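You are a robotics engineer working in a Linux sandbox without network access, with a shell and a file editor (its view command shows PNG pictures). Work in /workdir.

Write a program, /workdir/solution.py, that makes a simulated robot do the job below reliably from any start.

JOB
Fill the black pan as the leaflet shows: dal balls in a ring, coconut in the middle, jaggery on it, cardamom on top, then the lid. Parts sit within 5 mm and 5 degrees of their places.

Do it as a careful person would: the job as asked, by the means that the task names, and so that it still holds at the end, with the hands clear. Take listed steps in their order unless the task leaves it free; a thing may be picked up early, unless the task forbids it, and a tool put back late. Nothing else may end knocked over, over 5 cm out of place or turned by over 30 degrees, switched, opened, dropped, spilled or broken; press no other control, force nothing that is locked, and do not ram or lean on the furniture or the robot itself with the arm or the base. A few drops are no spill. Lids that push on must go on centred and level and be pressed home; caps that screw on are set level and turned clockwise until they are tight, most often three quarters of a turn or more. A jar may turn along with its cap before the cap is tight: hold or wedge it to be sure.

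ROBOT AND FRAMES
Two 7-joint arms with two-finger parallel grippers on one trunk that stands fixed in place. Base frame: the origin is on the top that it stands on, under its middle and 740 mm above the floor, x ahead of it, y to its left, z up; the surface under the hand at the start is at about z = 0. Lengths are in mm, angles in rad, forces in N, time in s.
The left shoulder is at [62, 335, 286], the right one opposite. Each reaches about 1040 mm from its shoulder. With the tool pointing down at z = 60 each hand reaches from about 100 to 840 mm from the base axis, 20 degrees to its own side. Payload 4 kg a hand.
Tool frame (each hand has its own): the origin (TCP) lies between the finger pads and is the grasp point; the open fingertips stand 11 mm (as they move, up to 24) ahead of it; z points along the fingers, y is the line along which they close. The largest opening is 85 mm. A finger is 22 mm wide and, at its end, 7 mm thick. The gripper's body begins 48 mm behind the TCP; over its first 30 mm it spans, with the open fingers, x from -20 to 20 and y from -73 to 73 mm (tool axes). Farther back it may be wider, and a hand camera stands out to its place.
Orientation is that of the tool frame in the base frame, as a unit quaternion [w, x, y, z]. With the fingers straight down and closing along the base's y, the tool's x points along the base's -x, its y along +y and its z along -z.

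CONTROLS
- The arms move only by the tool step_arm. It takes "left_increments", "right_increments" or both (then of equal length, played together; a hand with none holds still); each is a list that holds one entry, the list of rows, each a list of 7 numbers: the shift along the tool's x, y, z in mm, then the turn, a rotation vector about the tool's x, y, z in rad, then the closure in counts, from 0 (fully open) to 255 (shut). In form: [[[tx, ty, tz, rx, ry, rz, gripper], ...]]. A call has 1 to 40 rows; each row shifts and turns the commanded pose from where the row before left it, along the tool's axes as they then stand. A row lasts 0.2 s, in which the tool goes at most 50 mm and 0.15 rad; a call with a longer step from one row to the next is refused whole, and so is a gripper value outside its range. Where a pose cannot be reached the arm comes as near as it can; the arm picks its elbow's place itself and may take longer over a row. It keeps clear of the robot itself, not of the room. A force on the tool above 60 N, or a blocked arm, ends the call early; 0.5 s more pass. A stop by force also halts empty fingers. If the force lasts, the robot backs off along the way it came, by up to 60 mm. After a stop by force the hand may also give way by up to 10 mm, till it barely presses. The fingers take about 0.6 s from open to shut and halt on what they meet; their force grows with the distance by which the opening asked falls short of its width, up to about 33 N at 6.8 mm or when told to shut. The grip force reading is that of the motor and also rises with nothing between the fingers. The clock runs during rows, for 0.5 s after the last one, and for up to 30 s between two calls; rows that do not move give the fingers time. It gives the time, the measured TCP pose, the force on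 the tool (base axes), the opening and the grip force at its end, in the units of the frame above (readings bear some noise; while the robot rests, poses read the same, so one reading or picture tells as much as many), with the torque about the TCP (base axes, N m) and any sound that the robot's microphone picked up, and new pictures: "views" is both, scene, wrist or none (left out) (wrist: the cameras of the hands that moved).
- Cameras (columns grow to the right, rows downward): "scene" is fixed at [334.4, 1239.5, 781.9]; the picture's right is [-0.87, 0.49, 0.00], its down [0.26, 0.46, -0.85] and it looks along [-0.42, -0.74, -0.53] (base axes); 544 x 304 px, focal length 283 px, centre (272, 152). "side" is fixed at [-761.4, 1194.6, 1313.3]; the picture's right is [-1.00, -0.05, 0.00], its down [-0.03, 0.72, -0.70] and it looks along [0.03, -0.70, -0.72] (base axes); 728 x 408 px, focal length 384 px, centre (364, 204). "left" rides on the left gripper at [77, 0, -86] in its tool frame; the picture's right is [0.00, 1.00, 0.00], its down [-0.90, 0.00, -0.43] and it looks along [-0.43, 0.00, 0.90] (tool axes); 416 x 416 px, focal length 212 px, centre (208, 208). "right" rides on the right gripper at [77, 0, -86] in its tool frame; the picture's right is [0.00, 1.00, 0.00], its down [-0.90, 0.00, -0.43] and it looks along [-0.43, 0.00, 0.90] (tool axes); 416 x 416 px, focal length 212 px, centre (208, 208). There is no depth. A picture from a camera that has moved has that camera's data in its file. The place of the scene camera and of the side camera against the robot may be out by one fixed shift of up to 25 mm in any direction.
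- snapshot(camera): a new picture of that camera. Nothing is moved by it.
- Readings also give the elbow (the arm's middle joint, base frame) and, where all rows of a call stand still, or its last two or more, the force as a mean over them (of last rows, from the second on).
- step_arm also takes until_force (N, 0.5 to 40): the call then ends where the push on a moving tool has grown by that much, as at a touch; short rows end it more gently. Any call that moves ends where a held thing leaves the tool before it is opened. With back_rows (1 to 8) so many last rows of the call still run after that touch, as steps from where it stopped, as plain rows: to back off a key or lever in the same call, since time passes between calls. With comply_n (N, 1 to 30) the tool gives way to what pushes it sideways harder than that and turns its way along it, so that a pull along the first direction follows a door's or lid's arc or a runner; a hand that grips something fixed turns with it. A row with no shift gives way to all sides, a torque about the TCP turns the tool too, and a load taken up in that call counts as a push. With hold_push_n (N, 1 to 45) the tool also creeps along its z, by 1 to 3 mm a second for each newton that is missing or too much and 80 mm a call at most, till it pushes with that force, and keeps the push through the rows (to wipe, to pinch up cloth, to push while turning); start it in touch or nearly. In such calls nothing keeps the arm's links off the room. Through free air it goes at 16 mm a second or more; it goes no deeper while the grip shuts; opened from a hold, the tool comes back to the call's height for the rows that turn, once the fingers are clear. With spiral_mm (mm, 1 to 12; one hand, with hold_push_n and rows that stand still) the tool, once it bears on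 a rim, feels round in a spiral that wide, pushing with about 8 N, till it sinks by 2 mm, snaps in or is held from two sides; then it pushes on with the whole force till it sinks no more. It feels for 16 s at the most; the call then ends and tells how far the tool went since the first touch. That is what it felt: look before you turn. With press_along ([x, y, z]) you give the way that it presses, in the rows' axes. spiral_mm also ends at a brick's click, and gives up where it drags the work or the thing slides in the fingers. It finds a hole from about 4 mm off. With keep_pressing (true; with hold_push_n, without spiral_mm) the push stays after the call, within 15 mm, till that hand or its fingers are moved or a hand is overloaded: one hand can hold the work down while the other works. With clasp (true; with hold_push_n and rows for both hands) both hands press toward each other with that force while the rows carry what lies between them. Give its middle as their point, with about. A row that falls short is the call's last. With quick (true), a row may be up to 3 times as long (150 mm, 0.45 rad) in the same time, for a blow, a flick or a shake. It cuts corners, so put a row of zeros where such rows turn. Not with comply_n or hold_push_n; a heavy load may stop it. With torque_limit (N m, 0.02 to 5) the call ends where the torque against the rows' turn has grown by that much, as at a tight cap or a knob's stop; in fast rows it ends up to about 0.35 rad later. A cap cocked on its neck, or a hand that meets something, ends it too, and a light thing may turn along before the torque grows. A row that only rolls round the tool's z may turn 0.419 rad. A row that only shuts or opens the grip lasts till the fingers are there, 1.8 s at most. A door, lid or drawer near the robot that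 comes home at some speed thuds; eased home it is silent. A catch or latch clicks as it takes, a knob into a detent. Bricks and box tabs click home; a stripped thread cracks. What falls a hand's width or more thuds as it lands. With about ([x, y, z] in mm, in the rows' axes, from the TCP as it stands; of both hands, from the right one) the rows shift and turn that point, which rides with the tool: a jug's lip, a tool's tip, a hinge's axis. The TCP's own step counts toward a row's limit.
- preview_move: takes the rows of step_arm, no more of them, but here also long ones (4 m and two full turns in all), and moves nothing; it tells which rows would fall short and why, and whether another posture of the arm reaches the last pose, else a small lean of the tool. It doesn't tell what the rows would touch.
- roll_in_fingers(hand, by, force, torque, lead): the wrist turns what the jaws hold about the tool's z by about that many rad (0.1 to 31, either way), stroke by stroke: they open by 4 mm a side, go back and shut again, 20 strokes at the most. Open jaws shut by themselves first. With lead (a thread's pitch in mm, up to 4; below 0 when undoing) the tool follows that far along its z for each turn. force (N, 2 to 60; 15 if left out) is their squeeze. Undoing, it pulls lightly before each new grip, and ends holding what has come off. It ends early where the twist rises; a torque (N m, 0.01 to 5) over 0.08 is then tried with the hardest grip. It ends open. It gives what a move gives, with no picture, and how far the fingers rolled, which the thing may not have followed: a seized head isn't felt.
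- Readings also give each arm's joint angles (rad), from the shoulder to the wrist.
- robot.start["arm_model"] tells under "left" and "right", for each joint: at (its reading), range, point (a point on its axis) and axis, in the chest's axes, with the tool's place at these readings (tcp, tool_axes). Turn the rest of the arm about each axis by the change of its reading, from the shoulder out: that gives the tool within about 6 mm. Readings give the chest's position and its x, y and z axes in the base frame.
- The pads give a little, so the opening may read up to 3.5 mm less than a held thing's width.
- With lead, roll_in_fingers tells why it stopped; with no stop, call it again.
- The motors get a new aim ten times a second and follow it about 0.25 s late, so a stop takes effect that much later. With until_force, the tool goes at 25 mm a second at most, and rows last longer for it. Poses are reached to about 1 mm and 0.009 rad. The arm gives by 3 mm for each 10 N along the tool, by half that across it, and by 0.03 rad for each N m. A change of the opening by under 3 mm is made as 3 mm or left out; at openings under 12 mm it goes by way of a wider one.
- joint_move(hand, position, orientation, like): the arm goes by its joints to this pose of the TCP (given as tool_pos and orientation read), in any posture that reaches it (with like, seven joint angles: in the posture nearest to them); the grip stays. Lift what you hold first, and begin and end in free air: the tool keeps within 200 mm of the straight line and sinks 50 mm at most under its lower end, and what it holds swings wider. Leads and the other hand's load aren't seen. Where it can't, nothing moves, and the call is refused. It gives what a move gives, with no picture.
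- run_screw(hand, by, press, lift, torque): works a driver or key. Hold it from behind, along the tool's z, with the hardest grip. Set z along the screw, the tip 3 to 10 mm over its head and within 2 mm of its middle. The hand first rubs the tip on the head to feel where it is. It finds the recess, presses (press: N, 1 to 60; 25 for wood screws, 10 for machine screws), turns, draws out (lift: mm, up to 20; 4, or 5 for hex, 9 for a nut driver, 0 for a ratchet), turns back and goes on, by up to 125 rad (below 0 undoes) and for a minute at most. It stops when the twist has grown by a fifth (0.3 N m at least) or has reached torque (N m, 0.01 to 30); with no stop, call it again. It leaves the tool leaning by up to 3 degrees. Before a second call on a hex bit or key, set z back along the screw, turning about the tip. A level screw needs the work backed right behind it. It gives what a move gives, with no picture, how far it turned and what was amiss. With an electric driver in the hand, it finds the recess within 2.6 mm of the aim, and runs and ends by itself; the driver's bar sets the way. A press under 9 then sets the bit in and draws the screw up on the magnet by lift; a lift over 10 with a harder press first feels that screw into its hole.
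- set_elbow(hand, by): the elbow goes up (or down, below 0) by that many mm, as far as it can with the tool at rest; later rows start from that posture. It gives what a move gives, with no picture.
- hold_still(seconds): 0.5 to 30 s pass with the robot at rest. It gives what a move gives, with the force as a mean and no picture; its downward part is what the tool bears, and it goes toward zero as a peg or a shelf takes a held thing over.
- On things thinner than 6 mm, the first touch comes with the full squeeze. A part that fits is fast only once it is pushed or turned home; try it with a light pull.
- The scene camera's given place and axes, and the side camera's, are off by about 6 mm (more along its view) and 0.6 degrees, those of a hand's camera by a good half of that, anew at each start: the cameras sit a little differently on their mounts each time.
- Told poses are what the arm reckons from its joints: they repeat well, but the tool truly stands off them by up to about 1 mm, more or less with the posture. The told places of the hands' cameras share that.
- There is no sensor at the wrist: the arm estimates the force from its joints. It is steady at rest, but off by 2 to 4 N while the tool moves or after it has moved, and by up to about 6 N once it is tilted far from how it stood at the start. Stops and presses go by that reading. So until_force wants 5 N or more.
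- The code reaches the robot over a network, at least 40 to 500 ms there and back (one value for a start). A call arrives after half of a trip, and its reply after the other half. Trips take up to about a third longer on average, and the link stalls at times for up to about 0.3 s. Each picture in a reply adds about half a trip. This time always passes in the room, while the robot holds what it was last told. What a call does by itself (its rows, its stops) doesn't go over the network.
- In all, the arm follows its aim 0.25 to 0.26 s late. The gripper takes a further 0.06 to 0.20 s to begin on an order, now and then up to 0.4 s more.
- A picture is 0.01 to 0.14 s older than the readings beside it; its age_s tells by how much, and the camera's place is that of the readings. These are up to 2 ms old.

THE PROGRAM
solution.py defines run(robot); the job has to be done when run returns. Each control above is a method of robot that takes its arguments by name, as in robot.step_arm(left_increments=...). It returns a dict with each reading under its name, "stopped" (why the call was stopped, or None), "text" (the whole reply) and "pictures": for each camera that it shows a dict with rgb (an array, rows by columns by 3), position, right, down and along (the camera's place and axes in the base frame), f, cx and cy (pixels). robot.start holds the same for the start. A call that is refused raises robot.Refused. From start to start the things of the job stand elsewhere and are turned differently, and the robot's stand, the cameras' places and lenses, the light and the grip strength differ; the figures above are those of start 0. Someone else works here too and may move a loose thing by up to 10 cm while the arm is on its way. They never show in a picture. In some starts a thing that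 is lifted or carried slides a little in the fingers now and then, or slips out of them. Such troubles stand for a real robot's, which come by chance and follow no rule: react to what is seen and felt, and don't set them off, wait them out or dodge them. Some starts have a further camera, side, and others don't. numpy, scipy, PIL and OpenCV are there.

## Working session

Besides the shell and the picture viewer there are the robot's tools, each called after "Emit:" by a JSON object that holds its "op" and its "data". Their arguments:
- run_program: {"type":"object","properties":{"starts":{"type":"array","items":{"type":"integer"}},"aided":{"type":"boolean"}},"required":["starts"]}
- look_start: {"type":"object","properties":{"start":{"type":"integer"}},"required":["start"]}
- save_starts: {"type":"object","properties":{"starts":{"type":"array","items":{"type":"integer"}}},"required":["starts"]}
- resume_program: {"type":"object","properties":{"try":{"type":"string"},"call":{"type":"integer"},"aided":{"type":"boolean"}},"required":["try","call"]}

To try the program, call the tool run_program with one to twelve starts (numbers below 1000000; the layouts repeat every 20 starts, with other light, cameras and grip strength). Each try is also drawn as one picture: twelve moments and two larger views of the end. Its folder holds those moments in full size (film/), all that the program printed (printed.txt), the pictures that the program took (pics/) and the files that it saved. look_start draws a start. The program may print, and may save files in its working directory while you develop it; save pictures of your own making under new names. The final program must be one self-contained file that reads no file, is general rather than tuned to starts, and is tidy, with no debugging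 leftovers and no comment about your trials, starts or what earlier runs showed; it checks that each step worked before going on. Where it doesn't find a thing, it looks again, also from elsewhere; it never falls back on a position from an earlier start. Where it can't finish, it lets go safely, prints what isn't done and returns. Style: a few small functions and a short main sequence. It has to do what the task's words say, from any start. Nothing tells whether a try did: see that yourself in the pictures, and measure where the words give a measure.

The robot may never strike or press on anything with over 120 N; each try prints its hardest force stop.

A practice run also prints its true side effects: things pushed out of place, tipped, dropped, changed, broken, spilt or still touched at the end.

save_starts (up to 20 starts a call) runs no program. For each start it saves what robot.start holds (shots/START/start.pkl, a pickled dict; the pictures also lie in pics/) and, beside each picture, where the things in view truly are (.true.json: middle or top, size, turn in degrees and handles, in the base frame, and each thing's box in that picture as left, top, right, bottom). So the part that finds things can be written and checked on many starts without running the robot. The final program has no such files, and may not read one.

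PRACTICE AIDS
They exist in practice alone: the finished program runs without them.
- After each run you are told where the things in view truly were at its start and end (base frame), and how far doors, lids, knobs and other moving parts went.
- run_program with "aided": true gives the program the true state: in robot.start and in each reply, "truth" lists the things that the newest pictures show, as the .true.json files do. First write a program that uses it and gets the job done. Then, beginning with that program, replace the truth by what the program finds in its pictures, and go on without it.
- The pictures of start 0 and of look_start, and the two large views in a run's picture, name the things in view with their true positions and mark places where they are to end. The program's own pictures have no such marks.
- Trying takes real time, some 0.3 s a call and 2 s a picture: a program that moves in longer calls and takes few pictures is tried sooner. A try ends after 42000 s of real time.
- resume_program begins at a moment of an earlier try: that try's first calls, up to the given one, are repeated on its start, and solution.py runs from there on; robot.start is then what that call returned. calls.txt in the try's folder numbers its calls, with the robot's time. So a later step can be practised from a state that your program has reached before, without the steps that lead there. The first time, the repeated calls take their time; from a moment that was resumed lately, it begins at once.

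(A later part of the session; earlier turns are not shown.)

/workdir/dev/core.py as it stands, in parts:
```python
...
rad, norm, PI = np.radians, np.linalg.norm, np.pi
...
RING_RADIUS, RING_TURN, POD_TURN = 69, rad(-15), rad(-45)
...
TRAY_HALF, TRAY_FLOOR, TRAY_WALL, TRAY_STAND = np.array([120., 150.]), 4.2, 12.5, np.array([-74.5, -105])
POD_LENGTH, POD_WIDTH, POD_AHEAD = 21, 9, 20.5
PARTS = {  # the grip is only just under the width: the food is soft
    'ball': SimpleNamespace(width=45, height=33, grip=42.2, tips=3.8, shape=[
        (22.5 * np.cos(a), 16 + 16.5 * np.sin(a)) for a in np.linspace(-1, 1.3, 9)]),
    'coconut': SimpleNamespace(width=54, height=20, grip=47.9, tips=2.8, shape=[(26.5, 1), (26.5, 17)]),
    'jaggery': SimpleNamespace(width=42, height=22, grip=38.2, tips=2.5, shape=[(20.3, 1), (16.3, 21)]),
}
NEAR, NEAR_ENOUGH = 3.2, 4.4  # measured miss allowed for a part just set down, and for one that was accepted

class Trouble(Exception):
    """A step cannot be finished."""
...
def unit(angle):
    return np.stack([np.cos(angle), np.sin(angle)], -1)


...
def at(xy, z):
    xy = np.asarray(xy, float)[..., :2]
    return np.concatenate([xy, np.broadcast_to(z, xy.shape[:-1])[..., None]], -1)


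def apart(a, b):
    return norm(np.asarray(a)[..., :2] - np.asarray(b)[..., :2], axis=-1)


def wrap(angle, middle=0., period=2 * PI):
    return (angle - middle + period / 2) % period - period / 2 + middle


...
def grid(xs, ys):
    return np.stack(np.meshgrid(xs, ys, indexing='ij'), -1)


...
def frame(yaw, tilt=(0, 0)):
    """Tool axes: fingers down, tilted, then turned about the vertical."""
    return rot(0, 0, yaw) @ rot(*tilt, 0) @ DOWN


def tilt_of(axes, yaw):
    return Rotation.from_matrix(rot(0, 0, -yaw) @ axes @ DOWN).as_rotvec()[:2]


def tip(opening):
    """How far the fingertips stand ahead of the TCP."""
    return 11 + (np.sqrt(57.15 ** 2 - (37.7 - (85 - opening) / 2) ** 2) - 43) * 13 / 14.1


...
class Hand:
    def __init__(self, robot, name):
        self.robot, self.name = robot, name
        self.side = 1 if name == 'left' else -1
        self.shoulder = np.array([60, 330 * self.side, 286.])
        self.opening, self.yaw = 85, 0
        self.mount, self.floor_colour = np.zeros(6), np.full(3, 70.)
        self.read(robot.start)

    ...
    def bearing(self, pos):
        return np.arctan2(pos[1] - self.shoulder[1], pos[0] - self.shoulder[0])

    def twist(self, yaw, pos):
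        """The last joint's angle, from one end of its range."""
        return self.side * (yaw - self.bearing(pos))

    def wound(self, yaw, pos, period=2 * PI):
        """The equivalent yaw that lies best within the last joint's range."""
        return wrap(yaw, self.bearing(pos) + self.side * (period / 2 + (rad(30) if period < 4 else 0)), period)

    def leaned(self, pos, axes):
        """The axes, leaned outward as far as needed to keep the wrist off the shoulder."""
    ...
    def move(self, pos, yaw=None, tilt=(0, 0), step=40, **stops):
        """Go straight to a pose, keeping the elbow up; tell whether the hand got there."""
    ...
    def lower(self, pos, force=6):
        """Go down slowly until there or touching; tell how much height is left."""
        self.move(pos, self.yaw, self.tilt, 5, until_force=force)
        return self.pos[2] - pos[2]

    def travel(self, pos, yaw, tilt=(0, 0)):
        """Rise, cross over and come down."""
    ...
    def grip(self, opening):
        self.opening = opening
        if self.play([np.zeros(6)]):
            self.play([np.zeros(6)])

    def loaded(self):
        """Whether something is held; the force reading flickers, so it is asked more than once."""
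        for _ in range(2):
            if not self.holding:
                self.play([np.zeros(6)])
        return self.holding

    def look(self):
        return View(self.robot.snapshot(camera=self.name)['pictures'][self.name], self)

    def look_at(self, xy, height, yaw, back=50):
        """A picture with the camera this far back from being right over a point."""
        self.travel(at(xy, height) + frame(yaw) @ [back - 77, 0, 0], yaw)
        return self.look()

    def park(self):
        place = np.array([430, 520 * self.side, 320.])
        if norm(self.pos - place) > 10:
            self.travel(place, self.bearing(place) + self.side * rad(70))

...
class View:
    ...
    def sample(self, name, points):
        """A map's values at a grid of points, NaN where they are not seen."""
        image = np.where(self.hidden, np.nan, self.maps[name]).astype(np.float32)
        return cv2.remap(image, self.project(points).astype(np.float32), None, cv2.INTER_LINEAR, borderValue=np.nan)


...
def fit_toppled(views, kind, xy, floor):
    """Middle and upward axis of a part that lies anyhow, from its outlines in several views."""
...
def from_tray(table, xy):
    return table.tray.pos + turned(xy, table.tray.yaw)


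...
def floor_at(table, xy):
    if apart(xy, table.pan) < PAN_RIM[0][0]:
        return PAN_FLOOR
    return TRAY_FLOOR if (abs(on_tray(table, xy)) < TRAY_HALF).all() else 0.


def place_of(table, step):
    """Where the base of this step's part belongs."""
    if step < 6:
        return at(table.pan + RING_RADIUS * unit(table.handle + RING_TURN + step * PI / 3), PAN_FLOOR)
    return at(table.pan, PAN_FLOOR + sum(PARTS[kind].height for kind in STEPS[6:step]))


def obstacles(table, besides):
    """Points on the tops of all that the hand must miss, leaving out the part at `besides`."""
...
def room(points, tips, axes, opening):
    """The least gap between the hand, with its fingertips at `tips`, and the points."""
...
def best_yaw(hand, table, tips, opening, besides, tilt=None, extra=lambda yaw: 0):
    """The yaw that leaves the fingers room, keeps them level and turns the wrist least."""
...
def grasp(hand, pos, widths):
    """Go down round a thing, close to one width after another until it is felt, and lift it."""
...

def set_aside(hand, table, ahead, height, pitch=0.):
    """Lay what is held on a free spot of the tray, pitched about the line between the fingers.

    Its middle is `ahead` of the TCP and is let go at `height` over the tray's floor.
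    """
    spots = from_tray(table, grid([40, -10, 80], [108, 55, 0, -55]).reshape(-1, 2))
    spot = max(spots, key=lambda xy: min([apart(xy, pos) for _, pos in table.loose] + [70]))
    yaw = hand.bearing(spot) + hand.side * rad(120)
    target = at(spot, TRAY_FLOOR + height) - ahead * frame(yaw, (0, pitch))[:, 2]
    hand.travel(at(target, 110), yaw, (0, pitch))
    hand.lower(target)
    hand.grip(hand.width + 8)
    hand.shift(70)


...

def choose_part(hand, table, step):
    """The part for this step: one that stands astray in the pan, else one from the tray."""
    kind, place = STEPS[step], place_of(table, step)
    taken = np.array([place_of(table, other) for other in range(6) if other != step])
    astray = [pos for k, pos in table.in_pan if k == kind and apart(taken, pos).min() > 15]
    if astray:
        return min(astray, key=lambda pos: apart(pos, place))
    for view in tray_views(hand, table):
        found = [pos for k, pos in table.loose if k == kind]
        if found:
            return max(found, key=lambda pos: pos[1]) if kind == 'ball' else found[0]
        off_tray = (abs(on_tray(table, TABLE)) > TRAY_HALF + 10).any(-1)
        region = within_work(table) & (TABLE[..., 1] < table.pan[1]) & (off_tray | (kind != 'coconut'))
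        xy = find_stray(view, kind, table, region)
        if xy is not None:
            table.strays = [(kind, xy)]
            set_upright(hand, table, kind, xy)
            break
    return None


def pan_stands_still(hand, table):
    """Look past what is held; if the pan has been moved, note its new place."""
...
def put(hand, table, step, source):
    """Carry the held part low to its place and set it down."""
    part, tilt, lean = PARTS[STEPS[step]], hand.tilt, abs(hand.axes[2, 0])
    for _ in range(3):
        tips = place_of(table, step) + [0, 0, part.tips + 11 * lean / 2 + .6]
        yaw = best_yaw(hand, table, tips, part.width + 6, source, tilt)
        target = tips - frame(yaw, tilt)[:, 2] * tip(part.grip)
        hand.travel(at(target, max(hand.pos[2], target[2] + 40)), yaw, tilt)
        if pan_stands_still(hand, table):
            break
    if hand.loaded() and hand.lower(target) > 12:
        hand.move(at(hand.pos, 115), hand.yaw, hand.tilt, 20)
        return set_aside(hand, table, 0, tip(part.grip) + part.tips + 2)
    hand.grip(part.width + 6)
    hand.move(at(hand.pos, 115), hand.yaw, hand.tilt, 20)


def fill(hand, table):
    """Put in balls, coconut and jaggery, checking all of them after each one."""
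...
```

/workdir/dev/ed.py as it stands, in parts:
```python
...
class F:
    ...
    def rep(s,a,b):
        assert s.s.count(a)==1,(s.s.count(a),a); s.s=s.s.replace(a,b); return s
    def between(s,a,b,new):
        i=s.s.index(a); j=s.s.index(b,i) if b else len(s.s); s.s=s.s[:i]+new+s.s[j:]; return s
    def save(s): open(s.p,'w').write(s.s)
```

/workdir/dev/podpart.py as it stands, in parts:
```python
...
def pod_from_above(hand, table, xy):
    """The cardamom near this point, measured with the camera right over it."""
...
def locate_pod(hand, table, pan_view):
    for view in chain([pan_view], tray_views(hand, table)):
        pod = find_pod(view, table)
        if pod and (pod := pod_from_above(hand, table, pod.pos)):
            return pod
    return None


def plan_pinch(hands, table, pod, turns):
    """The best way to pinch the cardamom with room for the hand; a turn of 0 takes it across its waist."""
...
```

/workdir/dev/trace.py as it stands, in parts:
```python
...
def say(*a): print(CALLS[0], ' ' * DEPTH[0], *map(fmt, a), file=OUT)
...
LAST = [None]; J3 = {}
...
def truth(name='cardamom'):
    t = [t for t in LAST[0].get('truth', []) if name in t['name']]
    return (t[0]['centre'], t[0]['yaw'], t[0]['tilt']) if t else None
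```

```bash
cd /workdir && cat dev/podpart.py dev/lidpart.py dev/mainpart.py dev/mk.sh dev/trace.py dev/tail_r.py dev/tr.sh
```

```text
# ---------------------------------------------------------------- the cardamom

def pod_from_above(hand, table, xy):
    """The cardamom near this point, measured with the camera right over it."""
    in_pan = apart(xy, table.pan) < 120
    view = hand.look_at(xy, 100 if in_pan else 145, hand.bearing(xy) + hand.side * rad(70), 0)
    for _ in range(2):
        pod = fit_pod(view, xy, place_of(table, 8)[2] if apart(xy, table.pan) < 18 else floor_at(table, xy))
        if pod is None:
            break
        xy = pod.pos
    return pod


def locate_pod(hand, table, pan_view):
    for view in chain([pan_view], tray_views(hand, table)):
        pod = find_pod(view, table)
        if pod and (pod := pod_from_above(hand, table, pod.pos)):
            return pod
    return None


def plan_pinch(hands, table, pod, turns):
    """The best way to pinch the cardamom with room for the hand; a turn of 0 takes it across its waist."""
    points, plans = obstacles(table, pod.pos), []
    points = points[apart(points, pod.pos) < 130]
    for hand, turn in product(hands, turns):
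        yaw = hand.wound(pod.axis + turn, pod.pos)
        if abs(hand.twist(yaw, pod.pos) - PI) > rad(168) or apart(pod.pos, hand.shoulder) > 715:
            continue
        axes = hand.leaned(pod.pos + [0, 0, 25], frame(yaw))
        opening = np.hypot(POD_LENGTH * np.sin(turn), POD_WIDTH * np.cos(turn)) + 8
        slant = abs(axes[2, :2]) @ [11, opening / 2]
        for shift, rise in product((0, 3, -3, 5.5, -5.5, 8, -8), (0, TRAY_WALL - TRAY_FLOOR, 13)):
            tips = pod.pos + at(shift * unit(yaw), rise + slant + (.7 if rise or pod.pos[2] > 10 else -.8))
            gap = room(points, tips + [0, 0, 5], axes, opening)
            cost = (2 * rise + 4 * slant + .6 * abs(shift) + 6 * abs(np.sin(turn)) + 6 * abs(np.sin(2 * turn))
                    + 6 * (hand.side > 0) + 5 * max(3.5 - gap, 0) + abs(hand.twist(yaw, tips) - rad(100)) / 5)
            plans.append(SimpleNamespace(hand=hand, pos=tips - axes[:, 2] * tip(POD_WIDTH), yaw=yaw, tilt=tilt_of(axes, yaw),
                                         opening=opening, gap=gap, cost=cost, square=abs(np.sin(turn)) < .01 and shift == rise == 0))
    return min(plans, key=lambda plan: plan.cost, default=None)


def pinch(plan):
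    plan.hand.opening = plan.opening
    plan.hand.travel(at(plan.pos, max(plan.pos[2] + 30, 115)), plan.yaw, plan.tilt)
    return grasp(plan.hand, plan.pos, [width for width in (19.3, 15, 5.5) if width < plan.opening - 6])


def ridge_direction(right, left, table):
    """Show the held cardamom end-on to the other camera; the angle of its ridge from upright."""
    holding, viewing = (-PI / 2, (0, rad(43))), (PI / 2, (0, rad(47)))
    right.travel(at(from_tray(table, (60, 30)), 150), *holding)
    pod, axes = right.pos + POD_AHEAD * right.axes[:, 2], frame(*viewing)
    place = pod - axes @ [77, 0, -36]
    left.travel(place - 90 * axes[:, 2], *viewing)
    left.move(place, *viewing, step=25)
    view = left.look()
    left.move(place - 90 * axes[:, 2], *viewing)
    left.park()
    around = grid(*[np.arange(-12, 12.1, .25)] * 2)
    weight = 1. * (view.sample('pod', pod + around @ [-right.axes[:, 2], right.axes[:, 1]]) > .4)
    if weight.sum() * .25 ** 2 < 25:
        return None
    points = around @ [1, 1j]
    points = points - (points * weight).sum() / weight.sum()
    return np.angle((points ** 3 * weight).sum()) / 3, view, pod


def roll_over(hand, table, side):
    """Lay the cardamom down, take it by its ends and pitch it back onto its belly."""
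    set_aside(hand, table, POD_AHEAD, 5.5)
    ridge = hand.yaw + side * PI / 2
    pod = pod_from_above(hand, table, hand.pos)
    plan = pod and plan_pinch([hand], table, pod, [wrap(PI / 2, ridge + PI - pod.axis, PI)])
    if plan and pinch(plan):
        set_aside(hand, table, POD_AHEAD, 13.5, rad(66))


def put_pod(hand, table):
    """Lay the held cardamom on the jaggery; tell whether it was still held when let go."""
    for _ in range(3):
        jaggery = [pos for kind, pos in table.in_pan if kind == 'jaggery']
        target = at(np.mean([place_of(table, 8)] + jaggery, 0), place_of(table, 8)[2] + tip(POD_WIDTH) + 1.5)
        hand.travel(target + [0, 0, 25], hand.wound(table.handle + POD_TURN, target, PI))
        if pan_stands_still(hand, table):
            break
    held = hand.loaded() and hand.lower(target) < 3
    hand.grip(15)
    hand.shift(30, 10)
    return held


def garnish(left, right, table):
    """Bring the cardamom upright onto the jaggery, checking all that lies under it each time."""
    upright = False
    for attempt in range(16):
        left.park()
        pod = locate_pod(right, table, fill(right, table))
        table.step = 8
        if pod is None:
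            continue
        upright = upright and apart(pod.pos, table.pan) < 10
        turn = abs(wrap(pod.axis - table.handle - POD_TURN, 0, PI))
        if upright and apart(pod.pos, table.pan) < NEAR and turn < rad(min(2.5 + attempt / 5, 4.5)):
            return
        along_walls = table.tray.yaw - pod.axis + np.arange(4) * PI / 2
        plan = plan_pinch([right, left], table, pod, np.r_[rad(np.arange(0, 360, 15)), along_walls])
        if plan.hand is left:
            right.park()
        if not pinch(plan):
            continue
        if not (plan.square and plan.hand is right):
            set_aside(plan.hand, table, POD_AHEAD, 5.5)
            continue
        side = 0 if upright else ridge_side(right, left, table)
        if side == 0:
            upright = put_pod(right, table)
        else:
            roll_over(right, table, side)
    raise Trouble('the cardamom could not be brought to its place')


# ---------------------------------------------------------------- the lid

def pan_under_lid(view, table):
    """The pan's middle, from the ring of balls seen through the glass."""
    balls = np.array([pos[:2] for pos in find_parts(view, 'ball', table) if apart(pos, table.pan) < 190]).reshape(-1, 2)
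    ring = np.array([place_of(table, step)[:2] for step in range(6)])
    shifts = (balls[:, None] - ring).reshape(-1, 2)
    agreeing = [shifts[apart(shifts, shift) < 6] for shift in sorted(shifts, key=norm)]
    best = max(agreeing, key=len, default=[])
    return table.pan + best.mean(0) if len(best) >= 3 else table.pan


def locate_lid(hand, table):
    for shift, height in (((0, 290), 200), ((40, 200), 280), ((40, 400), 280), ((-100, 290), 280)):
        xy = table.pan + shift
        pos = find_lid(hand.look_at(xy, height, hand.bearing(xy) + rad(50)))
        if pos is not None:
            return pos
    return None


def lid_on_pan(hand, table):
    """The lid's outline if it lies on the pan, well or badly."""
    view = hand.look_at(table.pan, 190, hand.wound(table.handle - rad(80), table.pan, PI), 20)
    shifted = pan_under_lid(view, table)
    if apart(shifted, table.pan) > 2.5:
        table.pan = shifted
    fit = fit_round(view, 'pale', at(table.pan, LID_SEAT), LID_RIM, (40, 16, 8, 4), .05)
    return fit if fit.quality > .35 and abs(fit.grown) < 12 else None


def carry_lid(hand, table, base):
    """Take the lid by its knob, centre it over the pan and let it down until it bears."""
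    yaw = (hand.bearing(base) + hand.bearing(table.pan)) / 2 + rad(70)
    hand.opening = 70
    hand.travel(base + [0, 0, KNOB_GRIP + 42], yaw)
    fit = fit_round(hand.look(), 'pale', base, LID_RIM, least=.05)
    if fit.quality < .25 or apart(fit.pos, base) > 8:
        return
    if hand.lower(fit.pos + [0, 0, KNOB_GRIP]) < 8:
        hand.grip(0)
    hand.move(at(hand.pos, LID_SEAT + KNOB_GRIP + 35), yaw, step=20)
    if hand.width > 20 and hand.holding:
        hand.move(at(table.pan, hand.pos[2]), yaw, step=25)
        view = hand.look()
        shifted = pan_under_lid(view, table)
        if apart(shifted, table.pan) > 4:
            table.pan = shifted
        held = fit_round(view, 'pale', hand.pos - [0, 0, KNOB_GRIP], LID_RIM, least=.05)
        aim = table.pan + ((hand.pos - held.pos)[:2] if held.quality > .25 else 0)
        hand.move(at(aim, LID_SEAT + KNOB_GRIP + 18), yaw, step=15)
        hand.lower(at(aim, LID_SEAT + KNOB_GRIP - 1))
    hand.grip(70)
    hand.move(at(hand.pos, 190), yaw, step=20)


def cover(hand, table):
    fit = None
    for _ in range(6):
        base = fit.pos if fit else locate_lid(hand, table)
        if base is not None:
            carry_lid(hand, table, base)
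        fit = lid_on_pan(hand, table)
        if fit and apart(fit.pos, table.pan) < NEAR and abs(fit.grown) < 2:
            return
    raise Trouble('the lid could not be seated')


# ---------------------------------------------------------------- the job

def prepare(left, right, table):
    for hand in (left, right):
        hand.move(at(hand.pos, 340), 0)
    for hand in (left, right):
        hand.move(np.array([440, 420 * hand.side, 340.]), 0)
        hand.straighten()
    calibrate(left, table)
    left.park()
    calibrate(right, table)
    locate_tray(right, table)


def withdraw(hand):
    """Set down whatever is still held, and take the hand clear of the work."""
    if hand.holding:
        hand.lower(at(hand.pos, 25))
        hand.grip(min(hand.width + 10, 85))
    hand.park()


def run(robot):
    left, right = Hand(robot, 'left'), Hand(robot, 'right')
    table = SimpleNamespace(pan=np.array([400., 40]), handle=PI / 4, tray=None, loose=[], in_pan=[], strays=[],
                            taken=Counter(), step=0)
    try:
        prepare(left, right, table)
        garnish(left, right, table)
        table.step = 9
        right.park()
        cover(left, table)
    except (Trouble, robot.Refused) as reason:
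        print(f'Not done: {", ".join(STEPS[table.step:])} ({reason}).')
    for hand in sorted((left, right), key=lambda hand: not hand.holding):
        withdraw(hand)
#!/bin/bash
cd /workdir; cat dev/core.py dev/podpart.py dev/lidpart.py dev/mainpart.py "$@" > solution.py; python3 -m py_compile solution.py && wc -l solution.py


# ---- development tracing
import functools, pickle, os
np.set_printoptions(precision=1, suppress=True, linewidth=220)
OUT = open('trace.txt', 'w', buffering=1); DEPTH = [0]; CALLS = [0]
def fmt(v):
    if isinstance(v, Hand): return v.name[0].upper()
    if isinstance(v, View): return 'view'
    if isinstance(v, SimpleNamespace):
        return 'T' if hasattr(v, 'strays') else '<' + ' '.join(f'{k}={fmt(x)}' for k, x in vars(v).items() if k != 'points') + '>'
    if isinstance(v, (float, np.floating)): return f'{v:.2f}'
    if isinstance(v, (list, tuple)): return '(' + ' '.join(map(fmt, v))[:400] + ')'
    return str(v)[:80].replace('\n', ' ')
def say(*a): print(CALLS[0], ' ' * DEPTH[0], *map(fmt, a), file=OUT)
def traced(f):
    @functools.wraps(f)
    def g(*a, **k):
        DEPTH[0] += 1
        try: r = f(*a, **k)
        finally: DEPTH[0] -= 1
        if f.__name__ != 'survey_pan': say(f.__name__, [x for x in a if not isinstance(x, (View, list)) and np.size(x) < 4 and not (f.__name__ == 'plan_pinch' and isinstance(x, SimpleNamespace))], '->', r)
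        if f.__name__ == 'survey_pan':
            t = a[1]; say('   pan', t.pan, np.degrees(t.handle), 'off', np.array([min(99, miss(t, s)) for s in range(8)]), t.strays or '')
            pickle.dump((t, [(h.mount, h.floor_colour, h.yaw, h.opening) for h in HANDS], CALLS[0]), open(f'state{CALLS[0]}.pkl', 'wb'))
        return r
    return g
for _n in 'solve_mount survey_pan choose_part pick put lid_on_pan pan_under_lid locate_lid carry_lid pod_from_above plan_pinch ridge_side roll_over put_pod set_aside fit_toppled'.split():
    if _n in globals() and _n != 'fit_part': globals()[_n] = traced(globals()[_n])
HANDS = []
_init, _play, _move, _grip, _look = Hand.__init__, Hand.play, Hand.move, Hand.grip, Hand.look
def __init(s, *a): _init(s, *a); HANDS.append(s)
def _wrapcall(robot, name):
    f = getattr(robot, name)
    def g(**k):
        r = f(**k); CALLS[0] += 1; g.last = LAST[0] = r
        if 'out of reach' in r.get('text', ''): say('REACH', [l[50:200] for l in r['text'].split('\n') if 'out of reach' in l][0][-75:], HANDS[0].pos, HANDS[1].pos)
        if name == 'set_elbow': say('elbow', k['hand'][0], J3.get(k['hand']), r[k['hand'] + '_joint angles'][2])
        for h in ('left', 'right'): J3[h] = r[h + '_joint angles'][2] if h + '_joint angles' in r else J3.get(h)
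        if r.get('stopped'): say('STOP', r['stopped'][15:85])
        return r
    return g
LAST = [None]; J3 = {}
def __move(s, pos, *a, **k):
    r = _move(s, pos, *a, **k)
    if not r: say('short', s, pos, s.pos - pos, str(k))
    return r
def __grip(s, w): _grip(s, w); say('grip', w, s.width, LAST[0][s.name + '_gripper_force'], s.pos, round(np.degrees(s.yaw)), 'j3', LAST[0][s.name + '_joint angles'][2])
Hand.__init__, Hand.move, Hand.grip = __init, __move, __grip
_run = run
def run(robot):
    R = SimpleNamespace(start=robot.start, Refused=robot.Refused, **{n: _wrapcall(robot, n) for n in ('step_arm', 'snapshot', 'joint_move', 'set_elbow')})
    (globals().get('dev_run') or _run)(R)

def resume(robot, path):
    left, right = Hand(robot, 'left'), Hand(robot, 'right')
    table, hands, CALLS[0] = pickle.load(open(path, 'rb'))
    for h, s in zip((left, right), hands): h.mount, h.floor_colour, h.yaw, h.opening = s
    if not hasattr(table, 'taken'): table.taken = Counter(k for k, _ in table.in_pan)
    return left, right, table
def find_state(robot):
    import glob
    p = np.array(robot.start['right_tool_pos'])
    want = open('/workdir/dev/resume.txt').read().strip()
    return resume(robot, '/workdir/runs/' + want)
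def truth(name='cardamom'):
    t = [t for t in LAST[0].get('truth', []) if name in t['name']]
    return (t[0]['centre'], t[0]['yaw'], t[0]['tilt']) if t else None


def dev_run(robot):
    left, right, table = find_state(robot)
    view = fill(right, table)
    pod = locate_pod(right, table, view)
    plan = plan_pinch([right, left], table, pod, np.r_[rad(np.arange(0, 360, 15)), table.tray.yaw - pod.axis + np.arange(4) * PI / 2])
    right.park(); pinch(plan); set_aside(left, table, POD_AHEAD, 5.5)
    xy, ridge = left.pos[:2], rad(47)
    sets = [(0, 80, 30), (-20, 66, 14), (0, 85, 40), (-20, 75, 22)]
    n = 0
    for k in range(22):
        pod = pod_from_above(left, table, xy) or locate_pod(left, table, view)
        t0 = truth()
        if t0 is None: t0 = (0, 0, -1)
        if t0[2] == 0: b, p, h = 0, 75, 22; ridge = left.bearing(pod.pos)
        else: b, p, h = sets[n % 4]; n += 1
        yaw = left.wound(wrap(pod.axis + PI / 2, ridge + PI, PI), pod.pos)
        if abs(left.twist(yaw, pod.pos) - PI) > rad(165): say('twist!'); yaw = left.wound(yaw + PI, pod.pos)
        axes = frame(yaw, (0, rad(b))); s = 7.5 if b else 0
        corner = axes @ [11, 0, tip(20)]
        centre = axes @ [s, 0, tip(20)]
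        tcp = at(pod.pos[:2] - centre[:2], pod.pos[2] - .8 - corner[2])
        left.opening = 29; left.travel(at(tcp, 100), yaw, (0, rad(b)))
        ok = grasp(left, tcp, [19.3, 15]); w = left.width
        if not ok: say('R', t0[2], (b, p, h), 'no grip'); continue
        local = axes.T @ (pod.pos + [0, 0, 3] - tcp)
        spot = from_tray(table, (-35, -85)); y2 = left.bearing(spot) + PI; A = frame(y2, (0, rad(p)))
        target = at(spot, TRAY_FLOOR + h) - A @ local
        left.travel(at(spot, 130), y2); left.move(at(target, 110), y2, (0, rad(p)))
        left.look(); t1 = truth()
        rest = left.lower(target); j = LAST[0]['left_joint angles']; left.grip(28); left.shift(80); left.move(at(spot, 145), y2)
        xy = spot; ridge = y2 if t0[2] == 0 else y2 + PI
        pod = pod_from_above(left, table, xy); t2 = truth()
        say('R', t0[2], (b, p, h), 'w', w, 'held', str(t1 and t1[1:]), 'rest', rest, '->', str(t2 and t2[1:]), pod and pod.pos[:2] - spot, 'j', np.array(j))
        if pod: xy = pod.pos[:2]
    left.park()
#!/bin/bash
# compact trace: tr.sh rundir [from] [grep -v pattern]
awk -v a=${2:-0} '$1>=a' /workdir/runs/$1/trace.txt | grep -v -E "${3:-zzzz}" | sed 's/the force on the tool changed by as much.*/touch/; s/the held thing left.*/left tool/; s/ (right hand)//; s/plan_pinch.*-> //; s/tilt=\[.*\] opening/op/; s/ -> None//' | cut -c1-135 | awk '{$1=$1};1'
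```

```bash
cd /workdir && cat dev/ed.py && grep -h "grip 5.50" runs/02[4-7]*/trace.txt | awk '{print $4, $5}' | tr '\n' ';' | cut -c1-900; echo; ls runs | tail -12; nproc
```

```text
import sys
class F:
    def __init__(s,p): s.p='/workdir/dev/'+p; s.s=open(s.p).read()
    def rep(s,a,b):
        assert s.s.count(a)==1,(s.s.count(a),a); s.s=s.s.replace(a,b); return s
    def between(s,a,b,new):
        i=s.s.index(a); j=s.s.index(b,i) if b else len(s.s); s.s=s.s[:i]+new+s.s[j:]; return s
    def save(s): open(s.p,'w').write(s.s)
8.30 15.40;8.30 16.20;6.80 3.50;5.00 2.70;6.10 0.70;7.60 27.10;7.20 8.40;8.30 10.40;7.60 26.80;7.90 9.90;7.20 6.90;5.80 0.20;5.80 1.90;5.00 4.50;6.10 2.90;9.70 15.20;7.90 20.10;7.90 19.20;7.60 24.70;7.20 28.90;6.50 0.00;7.60 10.20;7.60 23.50;8.60 11.80;8.30 9.50;7.60 10.20;

020_start18
020_start27
021_start13
021_start14
022_start33
022_start34
023_start14
024_start33
024_start36
025_start36
026_start36
027_start36
2
```

```bash
cd /workdir && cat > /tmp/e1.py <<'EOF'
import sys; sys.path.insert(0,'/workdir/dev')
from ed import F
f=F('core.py')
f.between('def set_aside(', 'def choose_part(', '''def free_spot(table):
    """A place on the tray that both hands reach, as clear of parts as can be."""
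    spots = from_tray(table, np.array([(40, 108), (-10, 108), (40, 55), (-10, 55), (85, 108), (20, 0)]))
    return max(spots, key=lambda xy: min([apart(xy, pos) for _, pos in table.loose] + [70]))


def set_aside(hand, table, height, yaw=None):
    """Lay what is held on the tray, letting go with the TCP at this height over its floor."""
    spot = free_spot(table)
    hand.travel(at(spot, 110), hand.bearing(spot) + hand.side * rad(120) if yaw is None else hand.wound(yaw, spot))
    hand.lower(at(spot, TRAY_FLOOR + height))
    hand.grip(hand.width + 8)
    hand.shift(70)


def tip_over(left, table, middle, height, pitch):
    """Pitch what is held, camera side up, and let it go on the tray; `middle` is in the tool's axes.

    The hand points away from its shoulder for this, so that the elbow stays up.
    """
    spot = from_tray(table, (40, -85))
    yaw = left.bearing(spot) + PI
    target = at(spot, TRAY_FLOOR + height) - frame(yaw, (0, pitch)) @ middle
    above = at(free_spot(table), 135)
    left.travel(above, yaw)
    if left.move(at(target, 110), yaw, (0, pitch)):
        left.lower(target)
    left.grip(left.width + 9)
    left.shift(80)
    left.move(above, yaw)


def set_upright(right, table, kind, xy):
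    """Study a part from three sides; if it has toppled, move it to the tray and stand it up."""
    part, floor, left = PARTS[kind], floor_at(table, xy), right.other
    views = [right.look_at(xy, 140, right.bearing(xy) - rad(turn), 90) for turn in (50, 170, 290)]
    lying = fit_toppled(views, kind, xy, floor)
    if lying is None or (lying.tilt < rad(15) and not table.strays):
        return False
    hand = left if lying.tilt > rad(40) and apart(xy, left.shoulder) < LONGEST_REACH else right
    hand.other.park()
    tips = at(lying.pos, max(lying.pos[2] - 10, floor + part.tips))
    hand.opening = part.width + 10
    yaw = best_yaw(hand, table, tips, hand.opening, tips,
                   extra=lambda yaw: 25 * np.sin(lying.tilt) * abs(wrap(yaw - lying.towards - PI)))
    hand.travel(at(tips, 110), yaw)
    if grasp(hand, tips + [0, 0, tip(part.grip)], [part.grip, part.grip - 3.5]):
        ahead = tip(part.grip) - (lying.pos[2] - tips[2])
        if hand is left:
            tip_over(left, table, [0, 0, ahead], part.width / 2 + 2, min(lying.tilt, rad(64)))
        else:
            set_aside(right, table, ahead + part.width / 2)
    left.park()
    return True


''')
f.rep("return set_aside(hand, table, 0, tip(part.grip) + part.tips + 2)","return set_aside(hand, table, tip(part.grip) + part.tips + 2)")
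f.rep("NEAR, NEAR_ENOUGH = 3.2","LONGEST_REACH = 715  # from the shoulder, with the fingers down\nNEAR, NEAR_ENOUGH = 3.2")
f.rep("        self.opening, self.yaw = 85, 0\n","        self.opening, self.yaw, self.other = 85, 0, None\n")
f.save()

f=F('mainpart.py')
f.rep("    table = SimpleNamespace(pan","    left.other, right.other = right, left\n    table = SimpleNamespace(pan")
f.save()

f=F('trace.py')
f.rep("    table, hands, CALLS[0] = pickle","    left.other, right.other = right, left\n    table, hands, CALLS[0] = pickle")
f.rep("put_pod set_aside fit_toppled","put_pod set_aside tip_over fit_toppled")
f.rep("        if f.__name__ == 'survey_pan':\n","        if f.__name__ in ('pod_from_above', 'ridge_side') and 'truth' in LAST[0]: say('   truth', str(truth()))\n        if f.__name__ == 'survey_pan':\n")
f.save()

f=F('podpart.py')
f.between('def plan_pinch(', None, '''def plan_pinch(hands, table, pod):
    """The best way to pinch the cardamom with room for the hand; a turn of 0 takes it across its waist."""
    points, plans = obstacles(table, pod.pos), []
    points = points[apart(points, pod.pos) < 130]
    lies_free = apart(points, pod.pos).min(initial=99) > 13
    along_walls = table.tray.yaw - pod.axis + np.arange(4) * PI / 2
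    for hand, turn in product(hands, np.r_[rad(np.arange(0, 360, 15)), along_walls]):
        yaw = hand.wound(pod.axis + turn, pod.pos)
        if abs(hand.twist(yaw, pod.pos) - PI) > rad(168) or apart(pod.pos, hand.shoulder) > LONGEST_REACH:
            continue
        axes = hand.leaned(pod.pos + [0, 0, 25], frame(yaw))
        opening = np.hypot(POD_LENGTH * np.sin(turn), POD_WIDTH * np.cos(turn)) + 8
        slant = abs(axes[2, :2]) @ [11, opening / 2]
        for shift, rise in product((0, 3, -3, 5.5, -5.5, 8, -8), (0, TRAY_WALL - TRAY_FLOOR, 13)):
            tips = pod.pos + at(shift * unit(yaw), rise + slant + (.7 if rise or pod.pos[2] > 10 else -.8))
            gap = room(points, tips + [0, 0, 5], axes, opening)
            cost = (2 * rise + 4 * slant + .6 * abs(shift) + 6 * abs(np.sin(turn)) + 6 * abs(np.sin(2 * turn))
                    + 6 * (hand.side > 0) + 5 * max(3.5 - gap, 0) + abs(hand.twist(yaw, tips) - rad(100)) / 5)
            square = lies_free and abs(np.sin(turn)) < .01 and shift == rise == 0 and slant < .8
            plans.append(SimpleNamespace(hand=hand, pos=tips - axes[:, 2] * tip(POD_WIDTH), yaw=yaw,
                                         tilt=tilt_of(axes, yaw), opening=opening, square=square, cost=cost))
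    if not plans:
        raise Trouble('the cardamom lies out of reach')
    return min(plans, key=lambda plan: plan.cost)


def pinch(hand, pos, yaw, tilt, opening):
    hand.other.park()
    hand.opening = opening
    hand.travel(at(pos, max(pos[2] + 30, 115)), yaw, tilt)
    return grasp(hand, pos, [width for width in (15, 5.5) if width < opening - 6])


def ridge_side(right, table):
    """Show the held cardamom end-on to the other camera: to which finger does its ridge point, if not up?"""
    left, holding, viewing = right.other, (-PI / 2, (0, rad(43))), (PI / 2, (0, rad(47)))
    right.travel(at(from_tray(table, (60, 30)), 150), *holding)
    pod, axes = right.pos + POD_AHEAD * right.axes[:, 2], frame(*viewing)
    place = pod - axes @ [77, 0, -36]
    left.travel(place - 90 * axes[:, 2], *viewing)
    left.move(place, *viewing, step=25)
    view = left.look()
    left.move(place - 90 * axes[:, 2], *viewing)
    left.park()
    around = grid(*[np.arange(-12, 12.1, .25)] * 2)
    section = around[view.sample('pod', pod + around @ [-right.axes[:, 2], right.axes[:, 1]]) > .4] @ [1, 1j]
    if len(section) * .25 ** 2 < 25:
        return None
    angle = np.angle(((section - section.mean()) ** 3).sum()) / 3
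    if 'say' in globals(): say('ridge', np.degrees(angle), len(section) / 16, right.width)
    return 0 if abs(angle) < rad(12) else -np.sign(angle)


def roll_over(right, table, side):
    """Pass the cardamom to the left hand, which takes it by its ends and pitches it back onto its belly."""
    left, spot = right.other, free_spot(table)
    yaw = left.bearing(spot) + rad(45)
    set_aside(right, table, POD_RELEASE, yaw + PI - side * PI / 2)
    right.park()
    pod = pod_from_above(left, table, spot)
    if pod is None:
        return
    yaw, tilt = wrap(pod.axis + PI / 2, yaw, PI), (0, rad(-20))
    axes = frame(yaw, tilt)
    pads, low_corner = axes @ [7.5, 0, tip(POD_LENGTH)], axes @ [11, 0, tip(POD_LENGTH)]
    pos = pod.pos - at(pads, low_corner[2] + .8)
    if pinch(left, pos, yaw, tilt, POD_LENGTH + 8):
        tip_over(left, table, axes.T @ (pod.pos + [0, 0, 3] - pos), 17, rad(66))


def put_pod(hand, table):
    """Lay the held cardamom on the jaggery; tell whether it was still held when let go."""
    for _ in range(3):
        jaggery = [pos for kind, pos in table.in_pan if kind == 'jaggery']
        target = at(np.mean([place_of(table, 8)] + jaggery, 0), place_of(table, 8)[2] + tip(POD_WIDTH) + 1.5)
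        hand.travel(target + [0, 0, 25], hand.wound(table.handle + POD_TURN, target, PI))
        if pan_stands_still(hand, table):
            break
    held = hand.loaded() and hand.lower(target) < 3
    hand.grip(15)
    hand.shift(30, 10)
    return held


def garnish(left, right, table):
    """Bring the cardamom upright onto the jaggery, checking all that lies under it each time."""
    upright = False
    for attempt in range(16):
        left.park()
        pod = locate_pod(right, table, fill(right, table))
        table.step = 8
        if pod is None:
            continue
        upright = upright and apart(pod.pos, table.pan) < 10
        turn = abs(wrap(pod.axis - table.handle - POD_TURN, 0, PI))
        if upright and apart(pod.pos, table.pan) < NEAR and turn < rad(min(2.5 + attempt / 5, 4.5)):
            return
        plan = plan_pinch([right, left], table, pod)
        if not pinch(plan.hand, plan.pos, plan.yaw, plan.tilt, plan.opening):
            continue
        if not (plan.square and plan.hand is right):
            set_aside(plan.hand, table, POD_RELEASE)
            continue
        side = 0 if upright else ridge_side(right, table)
        if side == 0:
            upright = put_pod(right, table)
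        elif side is None:
            set_aside(right, table, POD_RELEASE)
        else:
            roll_over(right, table, side)
    raise Trouble('the cardamom could not be brought to its place')
''')
f.save()
F('core.py').rep("POD_LENGTH, POD_WIDTH, POD_AHEAD = 21, 9, 20.5","POD_LENGTH, POD_WIDTH, POD_AHEAD, POD_RELEASE = 21, 9, 20.5, 26").save()
EOF
python3 /tmp/e1.py && dev/mk.sh dev/trace.py
```

```text
1105 solution.py
```

Emit:
{"op": "run_program", "data": {"starts": [2,10], "aided": true}}

```text
start 2: the program ran to its end; ended at 661 s after 401 calls; force stops 0; side effects: none; picture: runs/028_start2/film.png
truly, at the start (base frame, mm): black puran pan middle [402.0, 64.0, 25.0], turned -91.0 degrees; dal ball middle [283.0, -160.0, 21.0], turned 90.0 degrees; dal ball middle [283.0, -235.0, 21.0], turned 140.0 degrees; dal ball middle [358.0, -160.0, 21.0], turned -170.0 degrees; dal ball middle [358.0, -235.0, 21.0], turned -120.0 degrees; dal ball middle [433.0, -160.0, 21.0], turned -70.0 degrees; dal ball middle [433.0, -235.0, 21.0], turned -20.0 degrees; coconut cake middle [423.0, -335.0, 14.0], turned 90.0 degrees; jaggery block middle [336.0, -312.0, 15.0], turned 90.0 degrees; large cardamom middle [334.0, -381.0, 8.0], turned 141.0 degrees; glass lid middle [360.0, 319.0, 34.0], turned -91.0 degrees; puran leaflet middle [640.0, -104.0, 133.0], turned -91.0 degrees; ingredient tray middle [358.0, -260.0, 9.0], turned -90.0 degrees; orange t-shirt middle [378.0, -568.0, 36.0], its own corners (two of the hem, then the upper outer ends) [[373.0, -489.0, 5.0], [381.0, -561.0, 5.0], [279.0, -617.0, 5.0], [454.0, -513.0, 5.0]], the middle of its top edge [355.0, -652.0, 9.0], 21% lying open; washing basket middle [368.0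, -565.0, 40.0], turned -180.0 degrees
truly, at the end (base frame, mm): black puran pan middle [402.0, 64.0, 25.0], turned -91.0 degrees; dal ball middle [307.0, 63.0, 22.0], turned 138.0 degrees; dal ball middle [307.0, -5.0, 22.0], turned -160.0 degrees; dal ball middle [429.0, 63.0, 22.0], turned -23.0 degrees; dal ball middle [366.0, -41.0, 22.0], turned -155.0 degrees; dal ball middle [368.0, 98.0, 22.0], turned -161.0 degrees; dal ball middle [425.0, -5.0, 22.0], turned -163.0 degrees; coconut cake middle [367.0, 30.0, 15.0], turned 80.0 degrees; jaggery block middle [365.0, 31.0, 36.0], turned 137.0 degrees; glass lid middle [367.0, 29.0, 76.0], turned -90.0 degrees; orange t-shirt middle [378.0, -568.0, 36.0], its own corners (two of the hem, then the upper outer ends) [[373.0, -489.0, 5.0], [381.0, -561.0, 5.0], [279.0, -617.0, 5.0], [454.0, -513.0, 5.0]], the middle of its top edge [355.0, -652.0, 9.0], 21% lying open; washing basket middle [368.0, -565.0, 40.0], turned -180.0 degrees; red napkin middle [393.0, 579.0, 15.0], its own corners [[360.0, 550.0, 1.0], [303.0, 609.0, 7.0], [362.0, 640.0, 3.0], [485.0, 483.0, 1.0]], 33% lying open; ingredient tray middle [358.0, -260.0, 9.0], turned -90.0 degrees
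Not done: lid (the lid could not be seated).

start 10: the program ran to its end; ended at 1328 s after 901 calls; force stops 0; side effects: none; picture: runs/028_start10/film.png
truly, at the start (base frame, mm): black puran pan middle [411.0, 124.0, 25.0], turned -90.0 degrees; dal ball middle [283.0, -110.0, 21.0], turned 90.0 degrees; dal ball middle [283.0, -185.0, 21.0], turned 140.0 degrees; dal ball middle [358.0, -110.0, 21.0], turned -170.0 degrees; dal ball middle [358.0, -185.0, 21.0], turned -120.0 degrees; dal ball middle [433.0, -110.0, 21.0], turned -70.0 degrees; dal ball middle [433.0, -185.0, 21.0], turned -20.0 degrees; coconut cake middle [423.0, -285.0, 14.0], turned 90.0 degrees; jaggery block middle [336.0, -262.0, 15.0], turned 90.0 degrees; large cardamom middle [267.0, -347.0, 8.0], turned -90.0 degrees; glass lid middle [366.0, 379.0, 34.0], turned -90.0 degrees; ingredient tray middle [358.0, -210.0, 9.0], turned -90.0 degrees; puran leaflet middle [651.0, -41.0, 133.0], turned -90.0 degrees; orange t-shirt middle [378.0, -518.0, 36.0], its own corners (two of the hem, then the upper outer ends) [[373.0, -439.0, 5.0], [381.0, -511.0, 5.0], [279.0, -567.0, 5.0], [454.0, -463.0, 5.0]], the middle of its top edge [355.0, -602.0, 9.0], 21% lying open; washing basket middle [368.0, -515.0, 40.0], turned -180.0 degrees
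truly, at the end (base frame, mm): black puran pan middle [411.0, 124.0, 25.0], turned -90.0 degrees; dal ball middle [377.0, 160.0, 22.0], turned 3.0 degrees; dal ball middle [316.0, 53.0, 22.0], turned -157.0 degrees; dal ball middle [316.0, 123.0, 22.0], turned -146.0 degrees; dal ball middle [377.0, 20.0, 22.0], turned -168.0 degrees; dal ball middle [437.0, 123.0, 22.0], turned -40.0 degrees; dal ball middle [436.0, 53.0, 22.0], turned -16.0 degrees; coconut cake middle [375.0, 89.0, 15.0], turned 135.0 degrees; large cardamom middle [378.0, 89.0, 51.0], turned 11.0 degrees; glass lid middle [366.0, 379.0, 34.0], turned -90.0 degrees; ingredient tray middle [359.0, -214.0, 9.0], turned -90.0 degrees; red napkin middle [393.0, 629.0, 15.0], its own corners [[360.0, 600.0, 1.0], [303.0, 659.0, 7.0], [362.0, 690.0, 3.0], [485.0, 533.0, 1.0]], 33% lying open; orange t-shirt middle [378.0, -519.0, 36.0], its own corners (two of the hem, then the upper outer ends) [[373.0, -439.0, 5.0], [381.0, -512.0, 5.0], [279.0, -568.0, 5.0], [454.0, -464.0, 5.0]], the middle of its top edge [355.0, -603.0, 9.0], 21% lying open; puran leaflet middle [651.0, -41.0, 133.0], turned -90.0 degrees; washing basket middle [368.0, -516.0, 40.0], turned -180.0 degrees
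Not done: cardamom, lid (the cardamom could not be brought to its place).
```

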